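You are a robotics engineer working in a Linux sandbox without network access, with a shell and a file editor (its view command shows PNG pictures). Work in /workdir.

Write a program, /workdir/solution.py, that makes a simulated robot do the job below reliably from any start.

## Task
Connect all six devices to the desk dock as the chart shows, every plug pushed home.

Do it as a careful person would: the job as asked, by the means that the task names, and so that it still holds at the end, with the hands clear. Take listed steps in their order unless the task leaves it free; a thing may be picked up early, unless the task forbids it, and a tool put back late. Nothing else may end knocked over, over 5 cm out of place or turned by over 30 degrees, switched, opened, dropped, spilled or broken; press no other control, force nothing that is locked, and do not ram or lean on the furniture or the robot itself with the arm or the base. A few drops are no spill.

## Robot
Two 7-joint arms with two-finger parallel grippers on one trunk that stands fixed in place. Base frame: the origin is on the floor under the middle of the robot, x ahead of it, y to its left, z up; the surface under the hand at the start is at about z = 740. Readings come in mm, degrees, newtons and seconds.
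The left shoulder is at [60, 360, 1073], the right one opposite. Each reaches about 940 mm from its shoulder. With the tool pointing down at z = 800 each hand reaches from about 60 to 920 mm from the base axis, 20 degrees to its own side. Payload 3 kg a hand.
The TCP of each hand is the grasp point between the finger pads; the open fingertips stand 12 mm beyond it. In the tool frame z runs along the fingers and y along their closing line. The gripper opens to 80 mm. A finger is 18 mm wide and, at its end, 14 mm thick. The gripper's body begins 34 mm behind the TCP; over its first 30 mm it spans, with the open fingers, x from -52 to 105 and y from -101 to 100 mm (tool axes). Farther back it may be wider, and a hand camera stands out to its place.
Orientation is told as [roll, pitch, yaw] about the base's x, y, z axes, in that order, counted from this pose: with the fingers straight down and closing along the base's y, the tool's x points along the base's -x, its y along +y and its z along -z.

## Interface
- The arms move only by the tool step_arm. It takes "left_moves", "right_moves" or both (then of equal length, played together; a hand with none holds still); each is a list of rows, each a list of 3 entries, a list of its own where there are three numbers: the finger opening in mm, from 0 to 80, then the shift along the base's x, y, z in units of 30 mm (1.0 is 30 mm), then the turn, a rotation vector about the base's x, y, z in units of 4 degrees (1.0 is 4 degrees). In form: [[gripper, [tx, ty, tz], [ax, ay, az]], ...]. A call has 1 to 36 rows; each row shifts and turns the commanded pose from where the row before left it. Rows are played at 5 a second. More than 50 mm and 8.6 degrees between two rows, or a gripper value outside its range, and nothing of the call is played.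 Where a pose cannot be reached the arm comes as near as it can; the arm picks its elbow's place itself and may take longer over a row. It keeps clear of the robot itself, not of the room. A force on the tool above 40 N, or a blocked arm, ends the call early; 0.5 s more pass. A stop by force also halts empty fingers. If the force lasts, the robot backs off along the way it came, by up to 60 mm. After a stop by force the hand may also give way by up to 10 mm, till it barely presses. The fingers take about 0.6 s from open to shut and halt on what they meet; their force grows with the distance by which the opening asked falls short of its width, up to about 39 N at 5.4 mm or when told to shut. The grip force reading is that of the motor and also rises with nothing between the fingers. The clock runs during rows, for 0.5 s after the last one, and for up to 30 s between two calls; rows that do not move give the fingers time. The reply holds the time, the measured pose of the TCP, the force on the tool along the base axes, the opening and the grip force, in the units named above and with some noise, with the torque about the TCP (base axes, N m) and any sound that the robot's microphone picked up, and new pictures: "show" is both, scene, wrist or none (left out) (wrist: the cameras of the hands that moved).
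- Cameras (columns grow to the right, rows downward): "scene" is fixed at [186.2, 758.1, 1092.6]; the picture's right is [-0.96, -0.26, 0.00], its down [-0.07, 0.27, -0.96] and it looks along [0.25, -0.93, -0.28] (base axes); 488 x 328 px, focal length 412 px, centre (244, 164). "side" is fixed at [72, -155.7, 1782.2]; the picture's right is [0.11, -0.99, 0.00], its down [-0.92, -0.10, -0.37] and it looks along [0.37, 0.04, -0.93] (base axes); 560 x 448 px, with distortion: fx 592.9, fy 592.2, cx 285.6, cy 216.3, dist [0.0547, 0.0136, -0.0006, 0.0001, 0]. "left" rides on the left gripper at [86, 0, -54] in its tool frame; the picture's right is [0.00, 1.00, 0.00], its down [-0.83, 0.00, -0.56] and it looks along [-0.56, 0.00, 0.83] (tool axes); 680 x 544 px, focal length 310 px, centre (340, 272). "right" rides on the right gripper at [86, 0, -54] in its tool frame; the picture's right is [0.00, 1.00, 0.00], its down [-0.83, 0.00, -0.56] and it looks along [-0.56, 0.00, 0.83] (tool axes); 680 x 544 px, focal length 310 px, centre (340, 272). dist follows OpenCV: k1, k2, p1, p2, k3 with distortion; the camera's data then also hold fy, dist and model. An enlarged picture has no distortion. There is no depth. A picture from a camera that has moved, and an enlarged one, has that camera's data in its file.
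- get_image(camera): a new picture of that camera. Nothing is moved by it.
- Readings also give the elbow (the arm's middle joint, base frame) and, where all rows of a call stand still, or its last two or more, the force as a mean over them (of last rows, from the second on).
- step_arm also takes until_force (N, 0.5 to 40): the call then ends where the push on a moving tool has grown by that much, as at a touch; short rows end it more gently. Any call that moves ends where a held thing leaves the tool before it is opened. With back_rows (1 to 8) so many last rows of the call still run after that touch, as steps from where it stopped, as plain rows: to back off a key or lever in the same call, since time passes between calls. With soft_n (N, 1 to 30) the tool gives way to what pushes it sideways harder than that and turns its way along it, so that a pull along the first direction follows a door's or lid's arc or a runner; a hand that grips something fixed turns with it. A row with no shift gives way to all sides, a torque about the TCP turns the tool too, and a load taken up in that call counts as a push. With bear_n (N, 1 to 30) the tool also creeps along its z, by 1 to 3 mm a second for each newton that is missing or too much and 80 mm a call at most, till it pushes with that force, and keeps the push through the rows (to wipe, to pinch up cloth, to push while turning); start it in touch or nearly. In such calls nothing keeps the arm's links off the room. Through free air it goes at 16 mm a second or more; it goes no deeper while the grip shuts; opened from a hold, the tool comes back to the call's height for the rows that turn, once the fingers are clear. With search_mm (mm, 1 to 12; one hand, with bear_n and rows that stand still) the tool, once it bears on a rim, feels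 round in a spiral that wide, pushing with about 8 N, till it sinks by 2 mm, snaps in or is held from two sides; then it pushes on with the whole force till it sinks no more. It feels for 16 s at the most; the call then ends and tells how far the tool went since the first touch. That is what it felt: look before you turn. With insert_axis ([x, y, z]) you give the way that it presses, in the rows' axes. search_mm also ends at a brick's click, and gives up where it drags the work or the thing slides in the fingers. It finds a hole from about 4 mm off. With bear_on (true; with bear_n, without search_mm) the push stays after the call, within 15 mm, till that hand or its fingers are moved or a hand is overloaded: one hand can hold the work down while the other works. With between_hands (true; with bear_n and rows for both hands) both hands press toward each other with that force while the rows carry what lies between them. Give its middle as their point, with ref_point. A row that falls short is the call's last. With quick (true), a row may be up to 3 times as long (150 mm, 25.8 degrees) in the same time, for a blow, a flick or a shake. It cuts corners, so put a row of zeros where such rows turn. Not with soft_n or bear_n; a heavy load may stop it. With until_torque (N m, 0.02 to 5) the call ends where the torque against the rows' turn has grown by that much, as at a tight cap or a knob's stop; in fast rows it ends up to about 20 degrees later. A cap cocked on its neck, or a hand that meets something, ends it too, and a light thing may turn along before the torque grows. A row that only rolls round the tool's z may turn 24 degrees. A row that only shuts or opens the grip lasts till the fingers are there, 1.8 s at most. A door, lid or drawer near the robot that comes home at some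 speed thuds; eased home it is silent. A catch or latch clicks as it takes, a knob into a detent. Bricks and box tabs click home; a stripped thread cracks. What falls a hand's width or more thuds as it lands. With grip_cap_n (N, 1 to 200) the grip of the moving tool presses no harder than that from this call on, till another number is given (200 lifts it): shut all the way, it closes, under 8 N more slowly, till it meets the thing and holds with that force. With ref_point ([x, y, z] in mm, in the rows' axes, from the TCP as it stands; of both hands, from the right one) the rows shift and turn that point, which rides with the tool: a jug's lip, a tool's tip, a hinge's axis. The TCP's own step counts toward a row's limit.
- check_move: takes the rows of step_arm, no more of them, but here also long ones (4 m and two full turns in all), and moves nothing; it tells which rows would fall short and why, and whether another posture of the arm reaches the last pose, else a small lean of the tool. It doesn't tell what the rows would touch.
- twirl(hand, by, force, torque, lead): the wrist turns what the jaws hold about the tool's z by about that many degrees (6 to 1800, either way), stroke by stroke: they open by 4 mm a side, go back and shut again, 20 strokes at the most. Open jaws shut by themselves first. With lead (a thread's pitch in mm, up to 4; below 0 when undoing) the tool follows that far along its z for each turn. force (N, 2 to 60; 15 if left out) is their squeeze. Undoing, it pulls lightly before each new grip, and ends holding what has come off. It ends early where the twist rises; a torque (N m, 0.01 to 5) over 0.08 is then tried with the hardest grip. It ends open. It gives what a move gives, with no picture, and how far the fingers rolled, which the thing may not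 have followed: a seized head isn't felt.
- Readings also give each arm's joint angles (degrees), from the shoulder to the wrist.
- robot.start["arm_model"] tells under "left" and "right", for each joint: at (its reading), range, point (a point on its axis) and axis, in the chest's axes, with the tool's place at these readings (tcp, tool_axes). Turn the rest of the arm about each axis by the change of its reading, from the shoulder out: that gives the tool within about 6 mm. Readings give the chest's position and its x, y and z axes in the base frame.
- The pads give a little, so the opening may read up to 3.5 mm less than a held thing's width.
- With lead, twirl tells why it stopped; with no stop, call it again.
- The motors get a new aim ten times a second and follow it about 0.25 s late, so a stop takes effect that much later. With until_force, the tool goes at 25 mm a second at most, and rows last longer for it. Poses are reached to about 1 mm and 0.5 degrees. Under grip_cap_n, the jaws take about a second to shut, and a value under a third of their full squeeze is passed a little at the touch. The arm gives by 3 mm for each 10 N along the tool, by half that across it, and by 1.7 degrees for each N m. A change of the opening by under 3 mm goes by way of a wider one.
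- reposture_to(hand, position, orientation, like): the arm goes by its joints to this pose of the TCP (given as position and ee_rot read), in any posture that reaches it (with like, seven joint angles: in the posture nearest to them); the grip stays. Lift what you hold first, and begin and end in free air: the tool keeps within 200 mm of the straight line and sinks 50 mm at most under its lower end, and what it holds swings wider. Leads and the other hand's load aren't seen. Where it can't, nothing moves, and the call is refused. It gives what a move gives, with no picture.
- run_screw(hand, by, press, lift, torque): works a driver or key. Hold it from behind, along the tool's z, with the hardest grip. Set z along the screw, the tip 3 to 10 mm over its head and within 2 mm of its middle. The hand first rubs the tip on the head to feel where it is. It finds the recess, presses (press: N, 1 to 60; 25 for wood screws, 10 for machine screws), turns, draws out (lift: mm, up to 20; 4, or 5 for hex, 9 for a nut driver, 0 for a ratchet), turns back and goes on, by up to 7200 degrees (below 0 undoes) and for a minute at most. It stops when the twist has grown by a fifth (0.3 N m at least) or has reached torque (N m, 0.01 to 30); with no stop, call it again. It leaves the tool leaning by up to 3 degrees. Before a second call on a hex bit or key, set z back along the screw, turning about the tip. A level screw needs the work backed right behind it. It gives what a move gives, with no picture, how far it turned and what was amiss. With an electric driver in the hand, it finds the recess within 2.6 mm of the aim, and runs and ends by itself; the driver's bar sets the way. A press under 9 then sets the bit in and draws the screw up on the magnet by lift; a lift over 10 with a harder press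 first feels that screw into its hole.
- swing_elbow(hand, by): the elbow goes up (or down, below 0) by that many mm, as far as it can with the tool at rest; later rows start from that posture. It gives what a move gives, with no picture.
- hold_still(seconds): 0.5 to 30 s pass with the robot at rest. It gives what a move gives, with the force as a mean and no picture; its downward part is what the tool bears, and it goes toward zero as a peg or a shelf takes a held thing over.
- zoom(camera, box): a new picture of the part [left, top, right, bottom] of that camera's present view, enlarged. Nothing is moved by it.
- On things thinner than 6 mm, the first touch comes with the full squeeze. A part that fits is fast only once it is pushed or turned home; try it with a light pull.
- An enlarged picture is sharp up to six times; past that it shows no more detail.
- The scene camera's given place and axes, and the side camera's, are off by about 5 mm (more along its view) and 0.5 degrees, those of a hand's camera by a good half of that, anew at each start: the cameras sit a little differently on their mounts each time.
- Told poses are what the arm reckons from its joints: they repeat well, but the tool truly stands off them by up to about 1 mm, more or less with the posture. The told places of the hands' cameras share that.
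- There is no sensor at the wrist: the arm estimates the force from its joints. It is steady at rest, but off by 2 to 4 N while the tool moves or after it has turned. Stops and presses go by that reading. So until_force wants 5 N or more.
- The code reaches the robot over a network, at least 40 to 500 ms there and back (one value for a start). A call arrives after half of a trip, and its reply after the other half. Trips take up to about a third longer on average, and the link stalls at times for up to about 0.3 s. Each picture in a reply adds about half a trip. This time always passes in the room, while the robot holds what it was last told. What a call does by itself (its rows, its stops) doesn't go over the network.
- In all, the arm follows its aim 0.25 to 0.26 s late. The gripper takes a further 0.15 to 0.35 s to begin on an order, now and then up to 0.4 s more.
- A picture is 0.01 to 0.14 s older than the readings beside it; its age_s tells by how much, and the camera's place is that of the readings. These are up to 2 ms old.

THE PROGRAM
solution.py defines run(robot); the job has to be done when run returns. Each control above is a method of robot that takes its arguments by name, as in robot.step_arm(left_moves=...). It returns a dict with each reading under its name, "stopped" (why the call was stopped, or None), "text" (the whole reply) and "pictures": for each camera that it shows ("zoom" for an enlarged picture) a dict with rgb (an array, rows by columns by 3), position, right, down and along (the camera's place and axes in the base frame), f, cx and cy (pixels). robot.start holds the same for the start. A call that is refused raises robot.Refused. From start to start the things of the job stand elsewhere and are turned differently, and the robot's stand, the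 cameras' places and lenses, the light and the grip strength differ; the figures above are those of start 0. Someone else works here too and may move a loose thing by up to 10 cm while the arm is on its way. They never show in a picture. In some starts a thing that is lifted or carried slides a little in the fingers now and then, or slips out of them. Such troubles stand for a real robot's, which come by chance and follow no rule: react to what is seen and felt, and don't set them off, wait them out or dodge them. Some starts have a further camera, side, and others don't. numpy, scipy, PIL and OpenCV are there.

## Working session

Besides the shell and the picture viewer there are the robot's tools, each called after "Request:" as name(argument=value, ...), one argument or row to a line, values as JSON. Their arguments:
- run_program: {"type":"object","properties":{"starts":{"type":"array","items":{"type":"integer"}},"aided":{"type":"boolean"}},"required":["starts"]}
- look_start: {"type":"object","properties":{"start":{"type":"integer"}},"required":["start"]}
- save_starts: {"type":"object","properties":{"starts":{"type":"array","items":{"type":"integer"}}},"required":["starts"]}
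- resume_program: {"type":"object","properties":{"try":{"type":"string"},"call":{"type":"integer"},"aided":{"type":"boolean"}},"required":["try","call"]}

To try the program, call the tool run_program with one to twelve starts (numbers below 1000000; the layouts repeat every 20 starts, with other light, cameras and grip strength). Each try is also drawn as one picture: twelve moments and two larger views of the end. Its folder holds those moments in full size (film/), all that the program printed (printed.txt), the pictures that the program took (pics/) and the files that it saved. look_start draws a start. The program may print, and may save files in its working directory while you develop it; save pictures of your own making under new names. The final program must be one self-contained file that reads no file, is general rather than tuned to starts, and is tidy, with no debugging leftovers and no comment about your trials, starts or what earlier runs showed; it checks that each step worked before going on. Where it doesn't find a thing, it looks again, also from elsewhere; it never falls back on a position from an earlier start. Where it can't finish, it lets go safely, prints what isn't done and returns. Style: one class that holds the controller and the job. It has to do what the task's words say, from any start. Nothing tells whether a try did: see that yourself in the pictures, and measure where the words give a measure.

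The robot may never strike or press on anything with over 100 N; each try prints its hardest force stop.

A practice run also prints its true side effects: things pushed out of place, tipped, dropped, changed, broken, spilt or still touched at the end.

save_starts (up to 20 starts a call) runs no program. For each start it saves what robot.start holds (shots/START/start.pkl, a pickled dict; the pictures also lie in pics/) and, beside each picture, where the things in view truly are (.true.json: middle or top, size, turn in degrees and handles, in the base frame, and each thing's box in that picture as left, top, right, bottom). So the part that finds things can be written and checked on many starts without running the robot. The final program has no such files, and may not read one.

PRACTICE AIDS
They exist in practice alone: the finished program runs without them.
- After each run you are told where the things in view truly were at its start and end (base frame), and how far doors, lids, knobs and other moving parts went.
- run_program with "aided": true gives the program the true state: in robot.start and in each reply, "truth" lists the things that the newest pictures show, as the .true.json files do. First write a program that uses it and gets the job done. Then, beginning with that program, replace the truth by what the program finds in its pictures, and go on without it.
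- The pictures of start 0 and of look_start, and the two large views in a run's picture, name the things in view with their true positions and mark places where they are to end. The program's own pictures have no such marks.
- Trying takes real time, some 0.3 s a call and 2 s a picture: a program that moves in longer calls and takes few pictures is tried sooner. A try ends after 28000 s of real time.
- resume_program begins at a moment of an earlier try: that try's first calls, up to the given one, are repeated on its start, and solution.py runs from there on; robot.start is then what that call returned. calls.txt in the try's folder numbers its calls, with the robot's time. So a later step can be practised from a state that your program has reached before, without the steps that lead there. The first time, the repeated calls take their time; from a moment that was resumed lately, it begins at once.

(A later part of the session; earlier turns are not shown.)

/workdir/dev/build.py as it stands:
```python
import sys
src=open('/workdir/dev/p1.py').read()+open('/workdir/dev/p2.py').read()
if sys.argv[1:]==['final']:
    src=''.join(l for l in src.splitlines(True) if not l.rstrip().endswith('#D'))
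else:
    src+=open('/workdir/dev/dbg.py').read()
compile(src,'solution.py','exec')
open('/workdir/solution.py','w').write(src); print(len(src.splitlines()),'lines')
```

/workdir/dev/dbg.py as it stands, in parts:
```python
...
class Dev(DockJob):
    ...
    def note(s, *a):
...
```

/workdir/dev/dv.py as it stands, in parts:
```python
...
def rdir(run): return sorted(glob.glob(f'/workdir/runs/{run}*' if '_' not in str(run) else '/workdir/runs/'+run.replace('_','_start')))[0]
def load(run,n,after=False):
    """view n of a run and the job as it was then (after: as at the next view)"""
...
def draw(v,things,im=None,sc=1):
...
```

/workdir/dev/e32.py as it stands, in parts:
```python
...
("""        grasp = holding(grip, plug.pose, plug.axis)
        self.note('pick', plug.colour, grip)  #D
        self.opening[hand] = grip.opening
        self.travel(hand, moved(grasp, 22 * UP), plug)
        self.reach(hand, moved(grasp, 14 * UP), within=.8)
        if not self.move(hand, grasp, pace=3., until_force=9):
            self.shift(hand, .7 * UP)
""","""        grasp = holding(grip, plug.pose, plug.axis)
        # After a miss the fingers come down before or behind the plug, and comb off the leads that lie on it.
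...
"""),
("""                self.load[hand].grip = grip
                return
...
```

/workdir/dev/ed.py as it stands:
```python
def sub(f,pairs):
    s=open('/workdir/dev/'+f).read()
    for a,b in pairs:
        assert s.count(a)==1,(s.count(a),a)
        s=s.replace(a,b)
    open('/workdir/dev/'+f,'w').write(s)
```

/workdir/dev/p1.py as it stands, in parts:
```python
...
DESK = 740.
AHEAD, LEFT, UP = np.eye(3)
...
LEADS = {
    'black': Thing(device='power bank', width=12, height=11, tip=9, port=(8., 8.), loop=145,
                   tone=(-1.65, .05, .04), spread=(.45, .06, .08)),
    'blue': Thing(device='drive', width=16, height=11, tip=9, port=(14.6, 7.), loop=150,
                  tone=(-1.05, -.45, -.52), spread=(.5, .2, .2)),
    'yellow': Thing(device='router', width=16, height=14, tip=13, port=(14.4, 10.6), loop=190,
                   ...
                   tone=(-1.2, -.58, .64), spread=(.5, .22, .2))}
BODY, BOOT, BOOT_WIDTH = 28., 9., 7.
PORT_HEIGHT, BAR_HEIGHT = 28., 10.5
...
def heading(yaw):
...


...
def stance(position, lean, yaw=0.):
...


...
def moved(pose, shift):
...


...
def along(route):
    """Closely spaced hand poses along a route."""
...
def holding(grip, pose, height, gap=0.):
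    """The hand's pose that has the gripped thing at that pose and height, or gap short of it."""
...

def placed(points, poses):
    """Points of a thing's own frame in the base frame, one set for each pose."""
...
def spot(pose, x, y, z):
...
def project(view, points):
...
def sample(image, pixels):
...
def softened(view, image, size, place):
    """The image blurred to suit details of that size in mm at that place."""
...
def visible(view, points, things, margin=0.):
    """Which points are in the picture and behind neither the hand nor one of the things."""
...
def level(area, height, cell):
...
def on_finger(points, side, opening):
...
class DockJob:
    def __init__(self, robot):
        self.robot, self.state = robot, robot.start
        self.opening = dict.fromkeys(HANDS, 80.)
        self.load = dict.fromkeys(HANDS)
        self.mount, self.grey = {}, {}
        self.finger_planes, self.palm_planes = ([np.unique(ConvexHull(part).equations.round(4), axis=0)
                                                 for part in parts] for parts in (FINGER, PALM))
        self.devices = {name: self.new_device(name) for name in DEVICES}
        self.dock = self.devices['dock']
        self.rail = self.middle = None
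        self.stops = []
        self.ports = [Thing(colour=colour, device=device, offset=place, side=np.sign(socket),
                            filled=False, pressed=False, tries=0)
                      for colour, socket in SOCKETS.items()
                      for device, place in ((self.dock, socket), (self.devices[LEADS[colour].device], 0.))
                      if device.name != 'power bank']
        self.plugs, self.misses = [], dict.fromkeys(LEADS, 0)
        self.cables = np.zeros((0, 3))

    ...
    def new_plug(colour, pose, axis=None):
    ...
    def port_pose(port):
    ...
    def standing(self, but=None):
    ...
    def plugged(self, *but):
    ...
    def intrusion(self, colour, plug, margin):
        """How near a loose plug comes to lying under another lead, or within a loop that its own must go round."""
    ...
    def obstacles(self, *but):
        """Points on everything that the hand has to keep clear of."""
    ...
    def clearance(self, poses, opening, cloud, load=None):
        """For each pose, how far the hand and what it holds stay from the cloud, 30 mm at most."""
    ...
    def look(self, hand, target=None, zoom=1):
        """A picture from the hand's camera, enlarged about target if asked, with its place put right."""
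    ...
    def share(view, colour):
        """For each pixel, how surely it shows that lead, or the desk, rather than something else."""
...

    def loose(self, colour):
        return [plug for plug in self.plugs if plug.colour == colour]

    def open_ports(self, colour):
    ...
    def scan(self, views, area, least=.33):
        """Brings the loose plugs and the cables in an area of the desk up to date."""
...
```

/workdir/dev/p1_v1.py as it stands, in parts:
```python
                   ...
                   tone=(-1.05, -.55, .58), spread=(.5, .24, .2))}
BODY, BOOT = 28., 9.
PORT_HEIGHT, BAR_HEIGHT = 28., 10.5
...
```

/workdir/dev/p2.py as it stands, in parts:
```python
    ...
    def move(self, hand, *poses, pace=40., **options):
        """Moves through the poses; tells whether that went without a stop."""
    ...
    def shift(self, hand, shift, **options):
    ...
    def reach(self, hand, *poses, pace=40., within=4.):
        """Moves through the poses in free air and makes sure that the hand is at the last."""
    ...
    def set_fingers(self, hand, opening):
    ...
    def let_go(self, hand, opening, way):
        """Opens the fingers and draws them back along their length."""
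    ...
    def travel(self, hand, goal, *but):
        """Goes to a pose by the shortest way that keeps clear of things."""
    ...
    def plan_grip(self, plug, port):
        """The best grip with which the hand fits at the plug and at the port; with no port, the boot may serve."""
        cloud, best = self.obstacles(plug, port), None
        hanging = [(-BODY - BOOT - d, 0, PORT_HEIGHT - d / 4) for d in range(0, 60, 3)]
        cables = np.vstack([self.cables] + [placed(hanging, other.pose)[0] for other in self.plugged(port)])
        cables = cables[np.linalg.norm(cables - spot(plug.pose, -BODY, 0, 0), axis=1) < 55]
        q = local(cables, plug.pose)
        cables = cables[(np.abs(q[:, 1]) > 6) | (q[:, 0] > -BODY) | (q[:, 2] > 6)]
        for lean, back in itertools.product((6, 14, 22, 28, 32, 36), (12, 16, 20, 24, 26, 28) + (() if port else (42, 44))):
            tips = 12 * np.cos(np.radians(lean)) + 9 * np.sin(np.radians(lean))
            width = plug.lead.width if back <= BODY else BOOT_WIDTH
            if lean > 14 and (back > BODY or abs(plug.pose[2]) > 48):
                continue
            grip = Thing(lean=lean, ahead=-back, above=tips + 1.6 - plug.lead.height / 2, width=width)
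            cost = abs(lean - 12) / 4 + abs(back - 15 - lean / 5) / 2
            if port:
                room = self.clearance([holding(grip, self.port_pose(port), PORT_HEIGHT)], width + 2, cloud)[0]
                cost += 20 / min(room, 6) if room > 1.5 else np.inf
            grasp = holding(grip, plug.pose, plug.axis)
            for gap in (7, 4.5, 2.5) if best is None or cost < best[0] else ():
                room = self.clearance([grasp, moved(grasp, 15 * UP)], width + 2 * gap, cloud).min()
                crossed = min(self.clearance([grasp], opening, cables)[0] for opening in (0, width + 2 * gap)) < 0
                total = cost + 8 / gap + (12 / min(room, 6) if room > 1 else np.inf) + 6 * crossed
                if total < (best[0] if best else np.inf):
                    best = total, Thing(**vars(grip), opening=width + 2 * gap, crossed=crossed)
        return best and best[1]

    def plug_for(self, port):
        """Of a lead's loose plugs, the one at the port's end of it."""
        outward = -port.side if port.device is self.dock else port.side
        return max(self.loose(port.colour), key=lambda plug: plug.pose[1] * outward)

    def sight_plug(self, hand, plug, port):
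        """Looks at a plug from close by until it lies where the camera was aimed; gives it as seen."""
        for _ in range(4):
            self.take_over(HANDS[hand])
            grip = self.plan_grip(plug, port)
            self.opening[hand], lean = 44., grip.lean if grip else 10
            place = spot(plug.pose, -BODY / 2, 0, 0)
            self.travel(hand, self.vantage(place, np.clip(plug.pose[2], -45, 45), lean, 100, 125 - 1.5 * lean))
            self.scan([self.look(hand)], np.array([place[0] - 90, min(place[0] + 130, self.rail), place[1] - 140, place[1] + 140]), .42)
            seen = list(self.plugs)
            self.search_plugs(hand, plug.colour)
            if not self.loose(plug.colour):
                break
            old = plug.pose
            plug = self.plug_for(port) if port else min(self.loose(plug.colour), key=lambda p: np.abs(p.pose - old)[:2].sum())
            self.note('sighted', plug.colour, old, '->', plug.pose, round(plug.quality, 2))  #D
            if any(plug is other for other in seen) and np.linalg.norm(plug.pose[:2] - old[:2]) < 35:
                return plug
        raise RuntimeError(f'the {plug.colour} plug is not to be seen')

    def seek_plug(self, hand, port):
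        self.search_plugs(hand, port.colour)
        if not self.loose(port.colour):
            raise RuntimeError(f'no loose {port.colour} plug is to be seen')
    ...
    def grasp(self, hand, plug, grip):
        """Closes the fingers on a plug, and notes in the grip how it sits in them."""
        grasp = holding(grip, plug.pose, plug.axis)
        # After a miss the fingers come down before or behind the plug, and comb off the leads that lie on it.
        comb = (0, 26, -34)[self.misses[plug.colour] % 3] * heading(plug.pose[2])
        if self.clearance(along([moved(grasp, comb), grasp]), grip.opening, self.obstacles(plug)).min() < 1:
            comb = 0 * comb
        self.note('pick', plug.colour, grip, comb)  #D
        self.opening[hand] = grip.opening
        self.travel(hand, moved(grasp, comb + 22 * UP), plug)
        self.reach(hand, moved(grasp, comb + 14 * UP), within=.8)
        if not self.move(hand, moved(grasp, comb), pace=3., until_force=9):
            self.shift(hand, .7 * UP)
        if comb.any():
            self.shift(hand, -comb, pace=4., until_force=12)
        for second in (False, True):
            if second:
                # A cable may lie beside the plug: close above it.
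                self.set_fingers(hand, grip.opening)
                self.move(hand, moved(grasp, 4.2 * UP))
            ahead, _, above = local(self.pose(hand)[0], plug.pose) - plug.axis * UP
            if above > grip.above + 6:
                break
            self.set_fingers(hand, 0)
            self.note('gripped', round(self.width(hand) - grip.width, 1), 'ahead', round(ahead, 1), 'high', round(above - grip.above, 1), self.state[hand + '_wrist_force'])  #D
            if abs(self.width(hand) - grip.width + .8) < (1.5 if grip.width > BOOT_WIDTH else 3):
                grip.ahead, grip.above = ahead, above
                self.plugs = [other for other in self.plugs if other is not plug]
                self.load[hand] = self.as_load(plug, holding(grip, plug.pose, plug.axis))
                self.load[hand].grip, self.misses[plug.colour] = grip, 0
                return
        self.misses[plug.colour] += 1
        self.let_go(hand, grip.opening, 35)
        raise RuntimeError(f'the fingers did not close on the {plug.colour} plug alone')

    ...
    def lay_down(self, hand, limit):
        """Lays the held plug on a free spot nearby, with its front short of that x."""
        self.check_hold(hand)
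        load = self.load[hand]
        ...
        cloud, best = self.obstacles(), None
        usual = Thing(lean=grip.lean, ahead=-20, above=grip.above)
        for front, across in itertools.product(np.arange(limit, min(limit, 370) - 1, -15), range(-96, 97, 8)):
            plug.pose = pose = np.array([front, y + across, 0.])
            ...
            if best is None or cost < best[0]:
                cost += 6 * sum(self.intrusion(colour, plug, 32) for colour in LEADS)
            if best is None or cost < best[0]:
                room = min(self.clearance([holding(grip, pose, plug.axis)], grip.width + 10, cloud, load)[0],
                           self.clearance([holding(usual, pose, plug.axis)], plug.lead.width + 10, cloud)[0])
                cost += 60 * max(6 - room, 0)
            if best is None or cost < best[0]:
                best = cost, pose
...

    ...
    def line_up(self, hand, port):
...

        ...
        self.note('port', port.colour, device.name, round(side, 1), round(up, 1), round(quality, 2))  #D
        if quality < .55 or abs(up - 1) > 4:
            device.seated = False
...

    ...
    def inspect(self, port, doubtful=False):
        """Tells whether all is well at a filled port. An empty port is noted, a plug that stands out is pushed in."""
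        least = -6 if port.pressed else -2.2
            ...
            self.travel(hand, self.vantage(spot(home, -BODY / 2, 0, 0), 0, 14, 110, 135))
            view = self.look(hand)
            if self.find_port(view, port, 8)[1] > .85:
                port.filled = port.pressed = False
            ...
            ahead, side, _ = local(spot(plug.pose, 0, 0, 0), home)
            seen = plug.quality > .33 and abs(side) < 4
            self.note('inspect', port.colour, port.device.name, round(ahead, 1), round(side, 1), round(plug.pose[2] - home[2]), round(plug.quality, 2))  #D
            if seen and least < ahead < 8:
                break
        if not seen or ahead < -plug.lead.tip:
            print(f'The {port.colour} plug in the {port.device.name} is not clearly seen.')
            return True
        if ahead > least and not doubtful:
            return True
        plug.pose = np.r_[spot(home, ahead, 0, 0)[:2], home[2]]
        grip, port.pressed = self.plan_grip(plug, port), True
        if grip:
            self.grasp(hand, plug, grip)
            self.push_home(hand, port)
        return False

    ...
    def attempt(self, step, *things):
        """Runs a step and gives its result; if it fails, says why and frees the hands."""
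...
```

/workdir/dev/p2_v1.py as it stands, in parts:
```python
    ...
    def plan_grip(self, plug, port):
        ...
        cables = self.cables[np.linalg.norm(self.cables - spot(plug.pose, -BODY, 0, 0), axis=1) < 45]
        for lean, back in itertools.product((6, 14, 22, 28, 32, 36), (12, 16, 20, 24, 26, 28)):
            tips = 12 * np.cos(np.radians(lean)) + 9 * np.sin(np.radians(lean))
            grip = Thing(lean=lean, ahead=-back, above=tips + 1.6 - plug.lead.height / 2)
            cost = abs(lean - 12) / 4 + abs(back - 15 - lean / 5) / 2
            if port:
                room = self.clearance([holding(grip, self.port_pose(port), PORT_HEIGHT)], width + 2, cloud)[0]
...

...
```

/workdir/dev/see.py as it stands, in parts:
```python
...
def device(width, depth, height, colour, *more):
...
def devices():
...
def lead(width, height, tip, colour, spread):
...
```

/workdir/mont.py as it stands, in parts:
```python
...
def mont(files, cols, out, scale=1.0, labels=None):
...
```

```bash
cd /workdir/dev; cp p1.py p1_022.py; cp p2.py p2_022.py; cat > e1.py <<'E'
from ed import sub
sub('p1.py',[
("BODY, BOOT, BOOT_WIDTH = 28., 9., 7.","BODY, BOOT = 28., 9."),
("self.plugs, self.misses = [], dict.fromkeys(LEADS, 0)","self.plugs, self.missed = [], set()"),
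('''    def loose(self, colour):''','''    def covered(self, view, plug):
        """Whether something lies over a plug, so that part of its top doesn't show its colour."""
        edge = plug.lead.width / 2 - 2
        top = placed([(-back, y, plug.lead.height) for back in range(2, 27, 2) for y in np.linspace(-edge, edge, 7)], plug.pose)
        off = sample(self.share(view, plug.colour), project(view, top)) < .3
        return (off & visible(view, top, self.standing() + self.plugged())).mean() > .15

    def trace(self, view, plug):
        """Poses along the lead behind a plug, as far as it is seen."""
        poses = [np.r_[spot(plug.pose, -BODY - BOOT, 0, 0)[:2], plug.pose[2]]]
        soft = softened(view, self.share(view, plug.colour), 2., spot(poses[0], 0, 0, 0))
        for _ in range(12):
            turned = poses[-1] + np.outer(np.arange(-36, 37, 3), UP)
            match = sample(soft, project(view, placed([(-back, 0, 3) for back in range(4, 20, 3)], turned))).mean(1)
            if match.max() < .25:
                break
            best = turned[np.argmax(match)]
            poses.append(np.r_[spot(best, -8, 0, 0)[:2], best[2]])
        return poses[1:]

    def loose(self, colour):'''),
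])
sub('p2.py',[
('''"""The best grip with which the hand fits at the plug and at the port; with no port, the boot may serve."""''',
 '''"""The best grip with which the hand fits at the plug and, if one is given, at the port."""'''),
("cloud, best = self.obstacles(plug, port), None\n        hanging","cloud, width, best = self.obstacles(plug, port), plug.lead.width, None\n        hanging"),
('''(12, 16, 20, 24, 26, 28) + (() if port else (42, 44))):
            tips = 12 * np.cos(np.radians(lean)) + 9 * np.sin(np.radians(lean))
            width = plug.lead.width if back <= BODY else BOOT_WIDTH
            if lean > 14 and (back > BODY or abs(plug.pose[2]) > 48):
                continue
''','''(12, 16, 20, 24, 26, 28)):
            if lean > 14 and abs(plug.pose[2]) > 48:
                continue
            tips = 12 * np.cos(np.radians(lean)) + 9 * np.sin(np.radians(lean))
'''),
("opening=width + 2 * gap, crossed=crossed)","opening=width + 2 * gap)"),
('''    def plug_for(self, port):''','''    def plan_draw(self, view, plug):
        """Where to grip a plug's lead and where to draw it to, so that the plug comes to lie in the open."""
        cloud, best = self.obstacles(plug), None
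        others = sum(self.share(view, colour) for colour in LEADS if colour != plug.colour)
        others = np.float32(softened(view, others, 1.5, spot(plug.pose, 0, 0, 0)) > .5)

        def crowding(pose, *area):
            return sample(others, project(view, placed(level(area, 4 - DESK, 2.), pose))).mean()
        for far, pose in enumerate(self.trace(view, plug)):
            for yaw in np.clip(pose[2] * np.array([1, .5, 0]), -50, 50):
                grasp = stance(spot(pose, 0, 0, 12), 0, yaw)
                if abs(yaw - pose[2]) > 45 or self.clearance([grasp, moved(grasp, 20 * UP)], 24, cloud).min() < 1.5:
                    continue
                effort = abs(far - 1) + abs(yaw - pose[2]) / 10 + 200 * crowding((*pose[:2], yaw), -11, 12, -26, 27)
                for turn, way in itertools.product(range(-60, 61, 20), (45, 70)):
                    drawn = moved(grasp, 2 * UP - way * heading(turn))
                    dx, dy = plug.pose[:2] - drawn[0][:2]
                    angle = np.degrees(np.arctan2(dy, dx))
                    front = drawn[0] + np.linalg.norm(plug.pose[:2] - pose[:2]) * heading(angle)
                    towed = Thing(colour=plug.colour, pose=np.r_[front[:2], angle])
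                    cost = effort + way / 10 + abs(angle) / 3 + max(335 - drawn[0][0], 0) + 200 * crowding(towed.pose, -38, 16, -22, 23)
                    if best is None or cost < best[0]:
                        cost += self.awkwardness(towed, 20, cloud) / 4
                    if (best is None or cost < best[0]) and self.clearance(along([grasp, drawn]), 4, cloud).min() > 1:
                        best = cost, grasp, drawn, towed.pose
        if best is None:
            raise RuntimeError(f'the {plug.colour} lead is out of reach of the fingers')
        self.note('DRAW', plug.colour, plug.pose, round(best[0]), best[1][0], best[2][0], best[3])  #D
        return best[1:]

    def awkwardness(self, plug, margin, cloud):
        """What speaks against a plug lying there: the loops of other leads, and lack of room to grip it."""
        usual = holding(Thing(lean=14, ahead=-20, above=15.5), plug.pose, 0)
        room = self.clearance([usual], LEADS[plug.colour].width + 10, cloud)[0]
        return 6 * sum(self.intrusion(colour, plug, margin) for colour in LEADS) + 60 * max(6 - room, 0)

    def draw_out(self, hand, view, plug):
        """Draws a plug over the desk by its lead."""
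        self.missed.discard(plug.colour)
        grasp, drawn, towed = self.plan_draw(view, plug)
        self.opening[hand] = 24.
        self.travel(hand, moved(grasp, 22 * UP), plug)
        self.reach(hand, moved(grasp, 9 * UP), within=1.)
        self.move(hand, moved(grasp, -3 * UP), pace=1.5, until_force=5)
        # Fully shut fingers would squeeze the lead out.
        self.set_fingers(hand, 2.5)
        self.move(hand, drawn, pace=5., until_force=10)
        self.let_go(hand, 16, 30)
        plug.pose = towed

    def plug_for(self, port):'''),
('''        """Looks at a plug from close by until it lies where the camera was aimed; gives it as seen."""
        for _ in range(4):''','''        """Looks at a plug from close by until it lies where the camera was aimed, and in the open; gives it as seen."""
        draws = 0
        for _ in range(7):'''),
('''            self.scan([self.look(hand)], np.array([place[0] - 90,''','''            view = self.look(hand)
            self.scan([view], np.array([place[0] - 90,'''),
('''            if any(plug is other for other in seen) and np.linalg.norm(plug.pose[:2] - old[:2]) < 35:
                return plug
''','''            if any(plug is other for other in seen) and np.linalg.norm(plug.pose[:2] - old[:2]) < 35:
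                awkward = plug.colour in self.missed or self.covered(view, plug) or not self.plan_grip(plug, None)
                if not awkward or draws == 2:
                    return plug
                draws += 1
                self.attempt(self.draw_out, hand, view, plug)
'''),
('''        # After a miss the fingers come down before or behind the plug, and comb off the leads that lie on it.
        comb = (0, 26, -34)[self.misses[plug.colour] % 3] * heading(plug.pose[2])
        if self.clearance(along([moved(grasp, comb), grasp]), grip.opening, self.obstacles(plug)).min() < 1:
            comb = 0 * comb
        self.note('pick', plug.colour, grip, comb)  #D
''','''        self.note('pick', plug.colour, grip)  #D
'''),
('''moved(grasp, comb + 22 * UP), plug)
        self.reach(hand, moved(grasp, comb + 14 * UP), within=.8)
        if not self.move(hand, moved(grasp, comb), pace=3., until_force=9):
            self.shift(hand, .7 * UP)
        if comb.any():
            self.shift(hand, -comb, pace=4., until_force=12)
''','''moved(grasp, 22 * UP), plug)
        self.reach(hand, moved(grasp, 14 * UP), within=.8)
        if not self.move(hand, grasp, pace=3., until_force=9):
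            self.shift(hand, .7 * UP)
'''),
("< (1.5 if grip.width > BOOT_WIDTH else 3):","< 1.5:"),
("self.load[hand].grip, self.misses[plug.colour] = grip, 0","self.load[hand].grip = grip"),
("self.misses[plug.colour] += 1","self.missed.add(plug.colour)"),
('''        usual = Thing(lean=grip.lean, ahead=-20, above=grip.above)
''',''),
('''                cost += 6 * sum(self.intrusion(colour, plug, 32) for colour in LEADS)
            if best is None or cost < best[0]:
                room = min(self.clearance([holding(grip, pose, plug.axis)], grip.width + 10, cloud, load)[0],
                           self.clearance([holding(usual, pose, plug.axis)], plug.lead.width + 10, cloud)[0])
                cost += 60 * max(6 - room, 0)
''','''                cost += self.awkwardness(plug, 32, cloud)
            if best is None or cost < best[0]:
                cost += 60 * max(6 - self.clearance([holding(grip, pose, plug.axis)], grip.width + 10, cloud, load)[0], 0)
'''),
("if quality < .55 or abs(up - 1) > 4:","if quality < (.8 if port.tries < 3 else .6) or abs(up - 1) > 4:"),
('''            seen = plug.quality > .33 and abs(side) < 4
''','''            seen = plug.quality > .33 and abs(side) < 4 and -plug.lead.tip < ahead < 12
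'''),
('''        if not seen or ahead < -plug.lead.tip:
            print(f'The {port.colour} plug in the {port.device.name} is not clearly seen.')
            return True
        if ahead > least and not doubtful:
            return True
        plug.pose = np.r_[spot(home, ahead, 0, 0)[:2], home[2]]
        grip, port.pressed = self.plan_grip(plug, port), True
        if grip:
            self.grasp(hand, plug, grip)
''','''        if (ahead > least and not doubtful) if seen else port.pressed:
            return True
        plug.pose = np.r_[spot(home, ahead if seen else 0, 0, 0)[:2], home[2]]
        grip, port.pressed = self.plan_grip(plug, port), True
        if grip:
            port.filled = seen
            self.grasp(hand, plug, grip)
'''),
('''An empty port is noted, a plug that stands out is pushed in."""''','''An empty port is noted; a plug that stands
        out, or isn't clearly seen, is gripped and pushed in."""'''),
])
E
python e1.py; cat > t10.py <<'E'
from dv import *
import re
DockJob.loud=1
ims=[];Ls=[]
for a in sys.argv[1:]:
    run,n=a.split(':'); n=int(n)
    J,v=load(run,n,True); J0,_=load(run,n)
    for k,d in J.devices.items(): d.pose=J0.devices[k].pose
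    for p,q in zip(J.ports,J0.ports): p.filled=q.filled
    J.plugs=J0.plugs
    L=open(rdir(run)+'/log.txt').read().split(f'VIEW {n} ')[1]
    m=re.search(r'sighted (\w+) .*-> \[(.*)\]',L); p=[float(x) for x in m[2].split()]
    J.loud=0; J.scan([v],np.array([p[0]-104,min(p[0]+116,J.rail),p[1]-140,p[1]+140]),.42); J.loud=1
    plug=min(J.loose(m[1]),key=lambda q:np.abs(q.pose-p)[:2].sum())
    im=draw(v,[plug]); t=time.time()
    tr=J.trace(v,plug)
    for q in tr: cv2.circle(im,tuple(project(v,spot(q,0,0,3)).astype(int).tolist()),2,(0,255,0),-1)
    try:
        g,d,tw=J.plan_draw(v,plug)
        im=draw(v,[J.new_plug(plug.colour,tw)],im)
        for pose,op,col in ((g,24,(255,255,0)),(d,3,(0,255,255))):
            for s in (-1,1):
                pts=pose[0]+on_finger(np.array([(-9,0,11.7),(9,0,11.7),(9,14,11.7),(-9,14,11.7)]),s,op)@pose[1].T
                cv2.polylines(im,[project(v,pts).astype(np.int32)],True,col,1)
    except RuntimeError as e: print(e)
    print(a,'covered',J.covered(v,plug),'t',round(time.time()-t,1))
    ims.append(im[::-1,::-1].copy()); Ls.append(a)
mont(ims,4,'/workdir/v/a.png',0.68,Ls)
E
python t10.py 022_72:39 022_72:40 022_91:27 022_91:41 020_76:46 020_69:36 020_61:35 020_61:44 022_81:39 019_63:37 020_67:36 022_97:22
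```

```text
DRAW red [547.72 -53.4   33.5 ] 15 [498.37 -89.07 752.  ] [463.9  -60.15 754.  ] [524.6  -55.26   4.6 ]
022_72:39 covered False t 0.4
DRAW red [546.5  -52.15  41.  ] 16 [498.24 -89.13 752.  ] [463.77 -60.21 754.  ] [524.28 -54.31   5.56]
022_72:40 covered False t 0.3
DRAW blue [490.5   -3.95  -1.5 ] 8 [437.52  -2.56 752.  ] [395.23  12.83 754.  ] [447.43   3.64  -9.99]
022_91:27 covered False t 0.2
DRAW yellow [491.9 -34.6   2.5] 22 [398.97 -34.89 752.  ] [345.34 -79.88 754.  ] [434.14 -52.45  17.17]
022_91:41 covered True t 0.4
DRAW blue [612.45  -7.07  -9.  ] 41 [567.95  -0.45 752.  ] [532.95 -61.07 754.  ] [570.17 -35.79  34.18]
020_76:46 covered False t 0.4
DRAW black [438.7   30.98 -19.  ] 39 [374.1   54.98 752.  ] [339.1   -5.64 754.  ] [403.78  18.14  20.19]
020_69:36 covered True t 0.6
DRAW blue [526.55  40.3    8.  ] 45 [481.99  34.04 752.  ] [416.21  10.1  754.  ] [459.61  21.98  15.31]
020_61:35 covered True t 0.8
DRAW blue [430.95   3.05  -2.5 ] 19 [370.26   1.12 752.  ] [335.26 -59.5  754.  ] [386.08 -26.28  33.17]
020_61:44 covered True t 0.4
DRAW black [443.55  26.18 -20.  ] 31 [394.22  45.46 752.  ] [328.45  21.52 754.  ] [381.36  23.66   2.32]
022_81:39 covered True t 0.5
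DRAW black [544.42 -18.42   3.  ] 13 [491.56 -22.03 752.  ] [469.06  16.94 754.  ] [517.03  -5.57 -25.14]
019_63:37 covered False t 0.5
DRAW blue [502.2   48.15   0.  ] 8 [449.2   48.15 752.  ] [406.91  63.54 754.  ] [459.24  55.09  -9.18]
020_67:36 covered False t 0.3
DRAW green [ 442.05 -270.57  -61.  ] 28 [ 420.23 -231.22  752.  ] [ 397.73 -270.19  754.  ] [ 442.73 -270.58   -0.5 ]
022_97:22 covered False t 0.2
```

View /workdir/v/a.png

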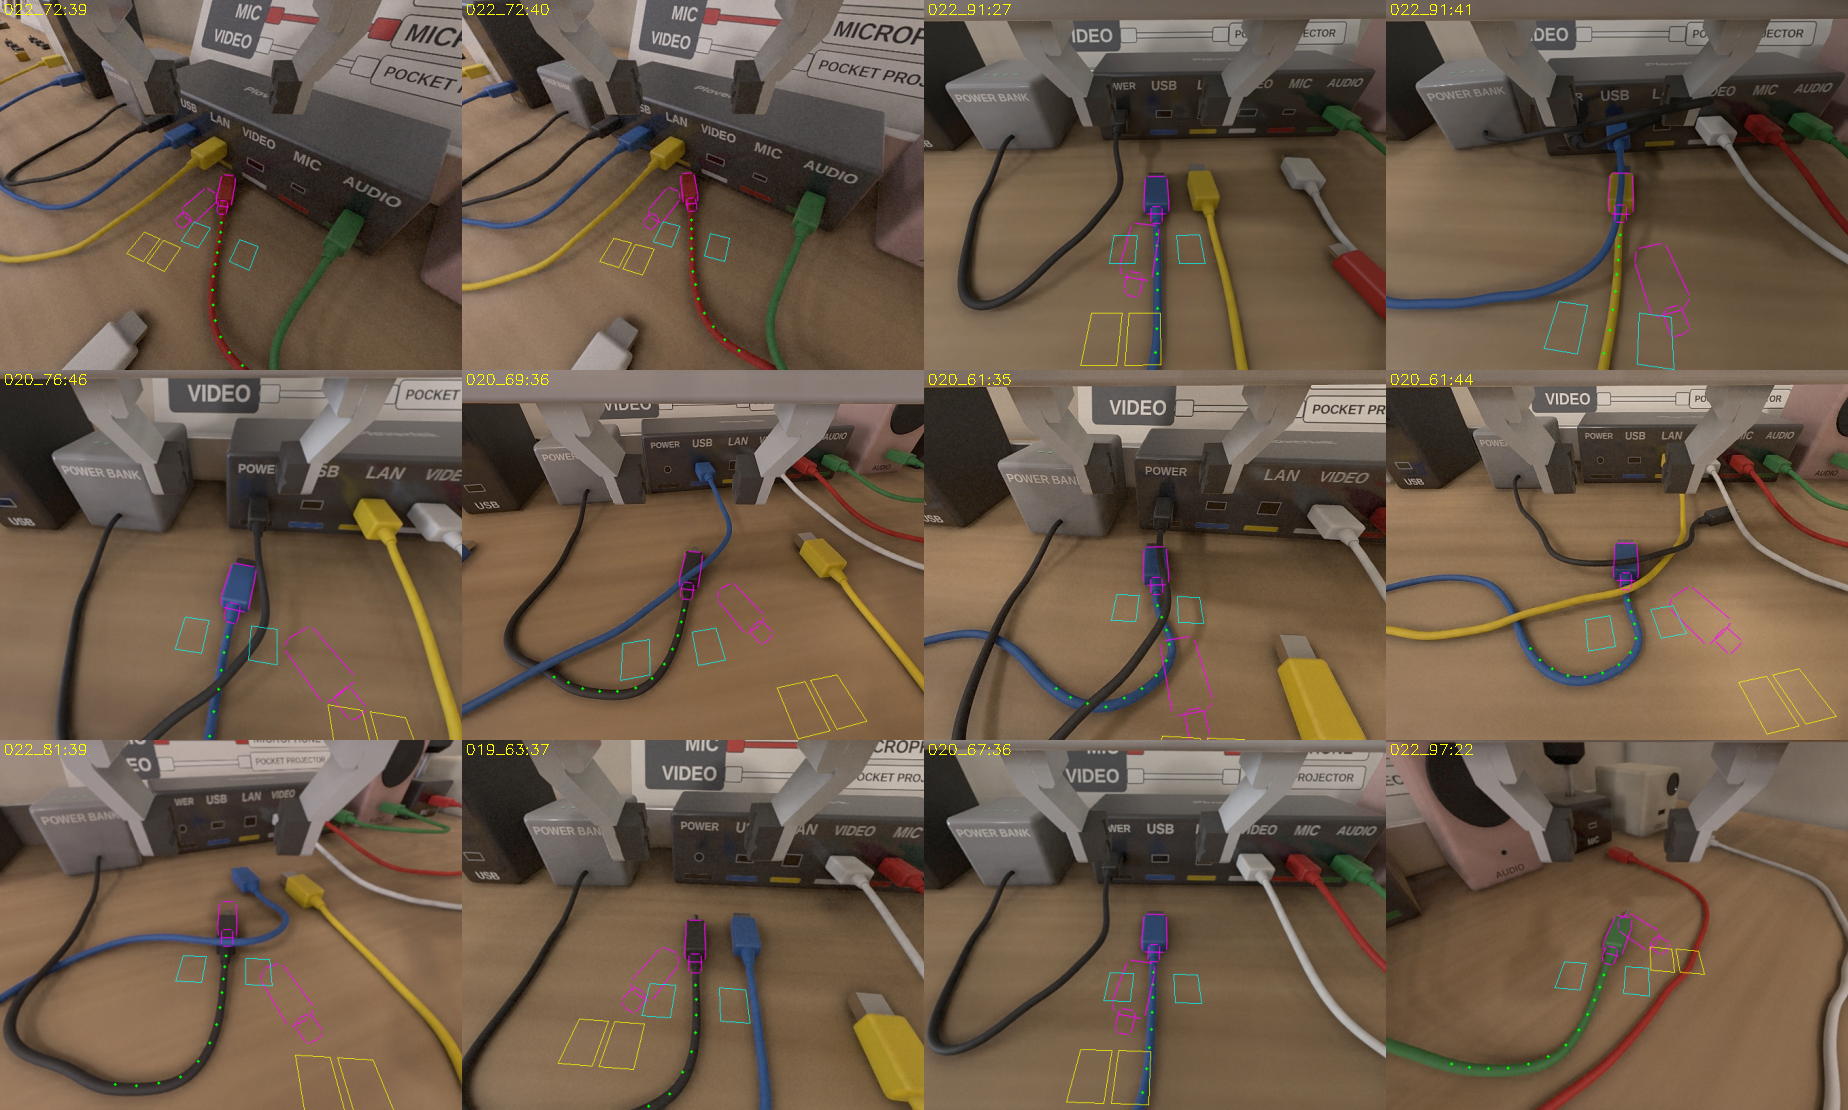

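```bash
cd /workdir/dev; cat > e2.py <<'E'
from ed import sub
s=open('p2.py').read()
a=s.index("        for far, pose in enumerate(self.trace(view, plug)):"); b=s.index("        if best is None:\n            raise RuntimeError(f'the {plug.colour} lead is out")
s=s[:a]+'''        lanes = [self.port_pose(port)[1] for port in self.open_ports(plug.colour) if port.device.pose is not None]
        for far, pose in enumerate(self.trace(view, plug)):
            for yaw in np.clip(pose[2] * np.array([1, .5, 0]), -50, 50):
                grasp, jaws = stance(spot(pose, 0, 0, 12), 0, yaw), (*pose[:2], yaw)
                if abs(yaw - pose[2]) > 45 or self.clearance([grasp, moved(grasp, 20 * UP)], 24, cloud).min() < 1.5:
                    continue
                effort = abs(far - 1) + abs(yaw - pose[2]) / 10
                effort += 400 * crowding(jaws, -11, 12, -12, 13) + 200 * crowding(jaws, -11, 12, -26, 27)
                for turn, way in itertools.product(range(-60, 61, 20), (45, 70)):
                    drawn = stance(grasp[0] + 2 * UP - way * heading(turn), 0)
                    front = drawn[0] + np.linalg.norm(plug.pose[:2] - pose[:2]) * AHEAD
                    towed = Thing(colour=plug.colour, pose=np.r_[front[:2], 0])
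                    cost = effort + way / 10 + min([abs(front[1] - lane) for lane in lanes], default=0) / 6
                    cost += max(335 - drawn[0][0], 0) + 200 * crowding(towed.pose, -38, 16, -22, 23)
                    if best is None or cost < best[0]:
                        cost += self.awkwardness(towed, 20, cloud) / 4
                    if (best is None or cost < best[0]) and self.clearance(along([grasp, drawn]), 4, cloud).min() > 1:
                        best = cost, grasp, drawn, towed.pose
'''+s[b:]
open('p2.py','w').write(s)
E
python e2.py; python t10.py 022_72:39 022_72:40 022_91:27 022_91:41 020_76:46 020_69:36 020_61:35 020_61:44 022_81:39 019_63:37 020_67:36 022_97:22
```

```text
DRAW red [547.72 -53.4   33.5 ] 8 [498.37 -89.07 752.  ] [ 463.9 -118.   754. ] [ 524.79 -118.      0.  ]
022_72:39 covered False t 0.4
DRAW red [546.5  -52.15  41.  ] 8 [498.24 -89.13 752.  ] [ 463.77 -118.06  754.  ] [ 524.57 -118.06    0.  ]
022_72:40 covered False t 0.4
DRAW blue [490.5   -3.95  -1.5 ] 17 [437.52  -2.56 752.  ] [392.52  -2.56 754.  ] [445.52  -2.56   0.  ]
022_91:27 covered False t 0.6
DRAW yellow [491.9 -34.6   2.5] 12 [398.97 -34.89 752.  ] [364.49 -63.81 754.  ] [457.43 -63.81   0.  ]
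022_91:41 covered True t 0.9
DRAW blue [612.45  -7.07  -9.  ] 50 [528.07   2.48 752.  ] [493.07 -58.14 754.  ] [577.99 -58.14   0.  ]
020_76:46 covered False t 0.5
DRAW black [438.7   30.98 -19.  ] 32 [388.59  48.23 752.  ] [334.96   3.24 754.  ] [387.96   3.24   0.  ]
020_69:36 covered True t 0.8
DRAW blue [526.55  40.3    8.  ] 58 [444.7   30.95 752.  ] [422.2   -8.03 754.  ] [504.58  -8.03   0.  ]
020_61:35 covered True t 0.8
DRAW blue [430.95   3.05  -2.5 ] 16 [370.26   1.12 752.  ] [335.26 -59.5  754.  ] [395.98 -59.5    0.  ]
020_61:44 covered True t 0.6
DRAW black [443.55  26.18 -20.  ] 31 [394.22  45.46 752.  ] [328.45  21.52 754.  ] [381.41  21.52   0.  ]
022_81:39 covered True t 0.8
DRAW black [544.42 -18.42   3.  ] 11 [491.56 -22.03 752.  ] [469.06  16.94 754.  ] [522.05  16.94   0.  ]
019_63:37 covered False t 0.4
DRAW blue [502.2   48.15   0.  ] 8 [449.2   48.15 752.  ] [406.91  63.54 754.  ] [459.91  63.54   0.  ]
020_67:36 covered False t 0.4
DRAW green [ 442.05 -270.57  -61.  ] 28 [ 405.87 -202.73  752.  ] [ 383.37 -241.7   754.  ] [ 460.26 -241.7     0.  ]
022_97:22 covered False t 0.6
```

View /workdir/v/a.png

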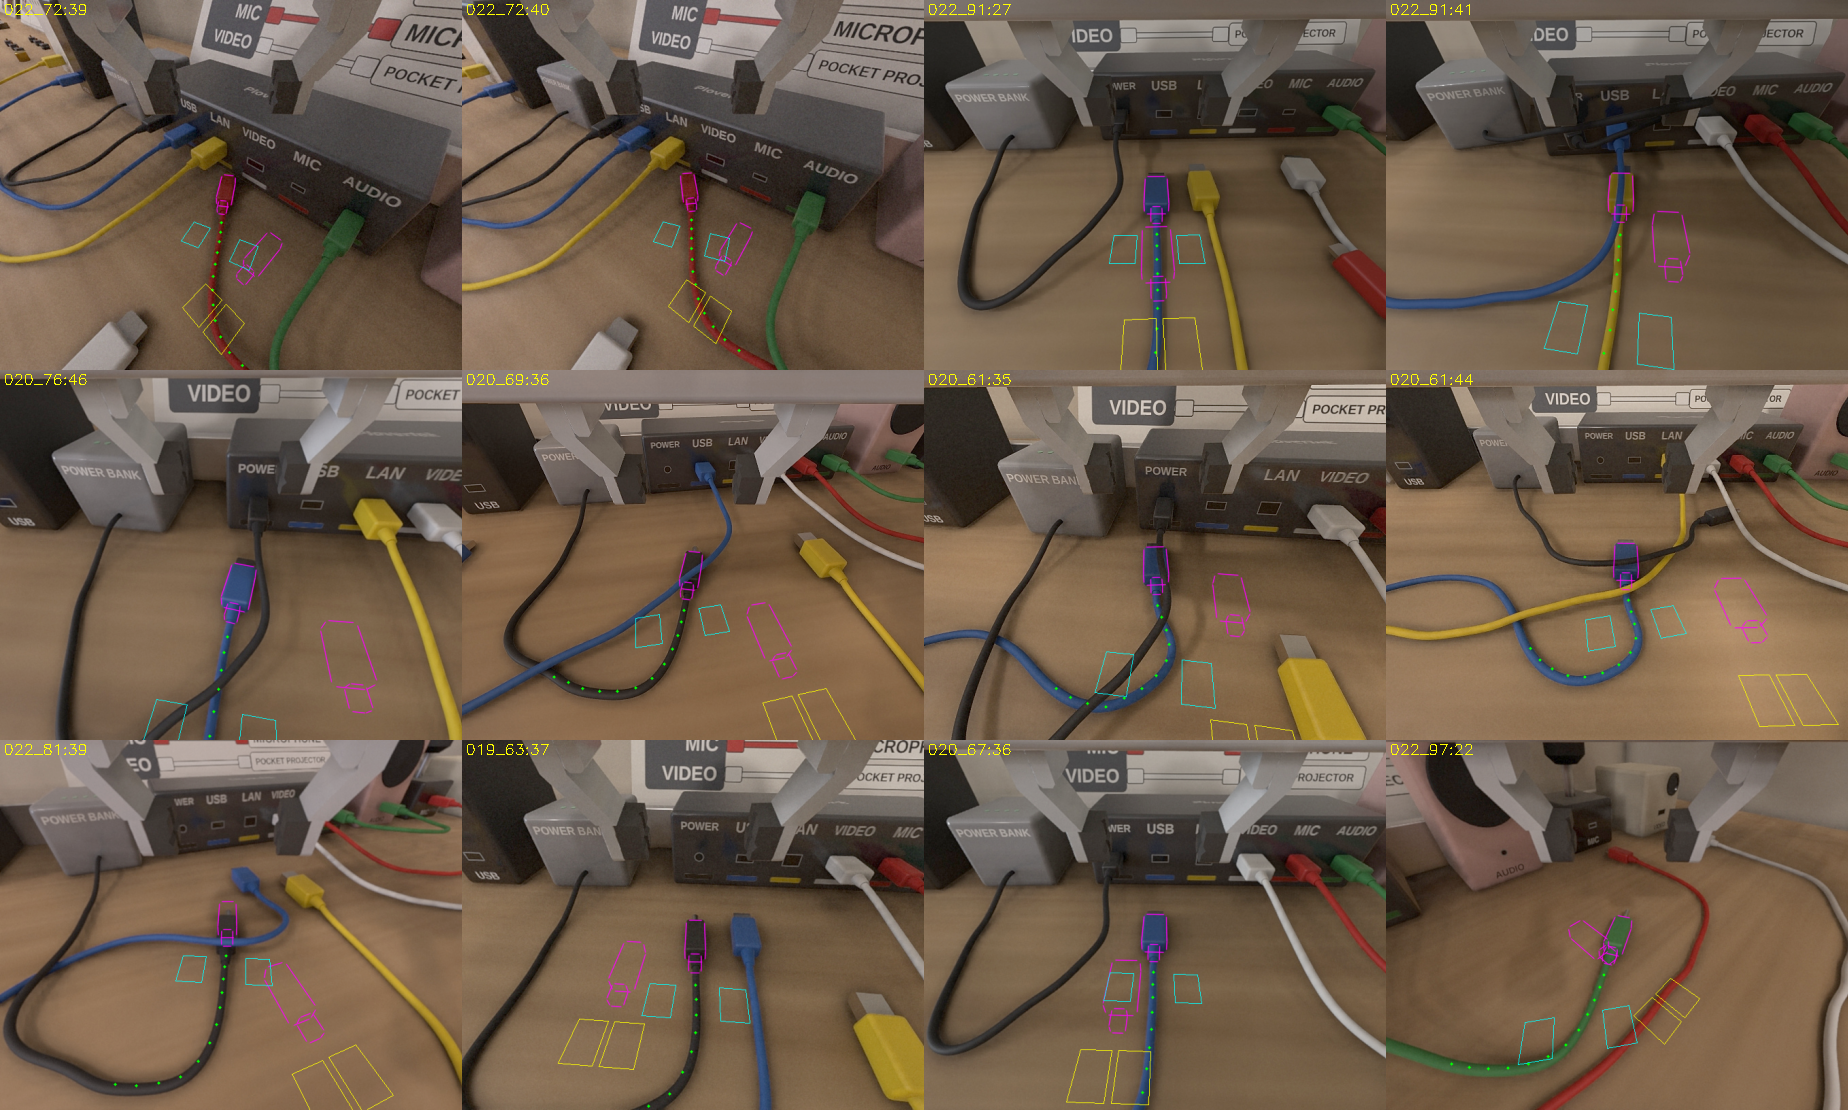

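```bash
cd /workdir; python dev/build.py; cp solution.py dev/sol_024.py
```

```text
1306 lines
```

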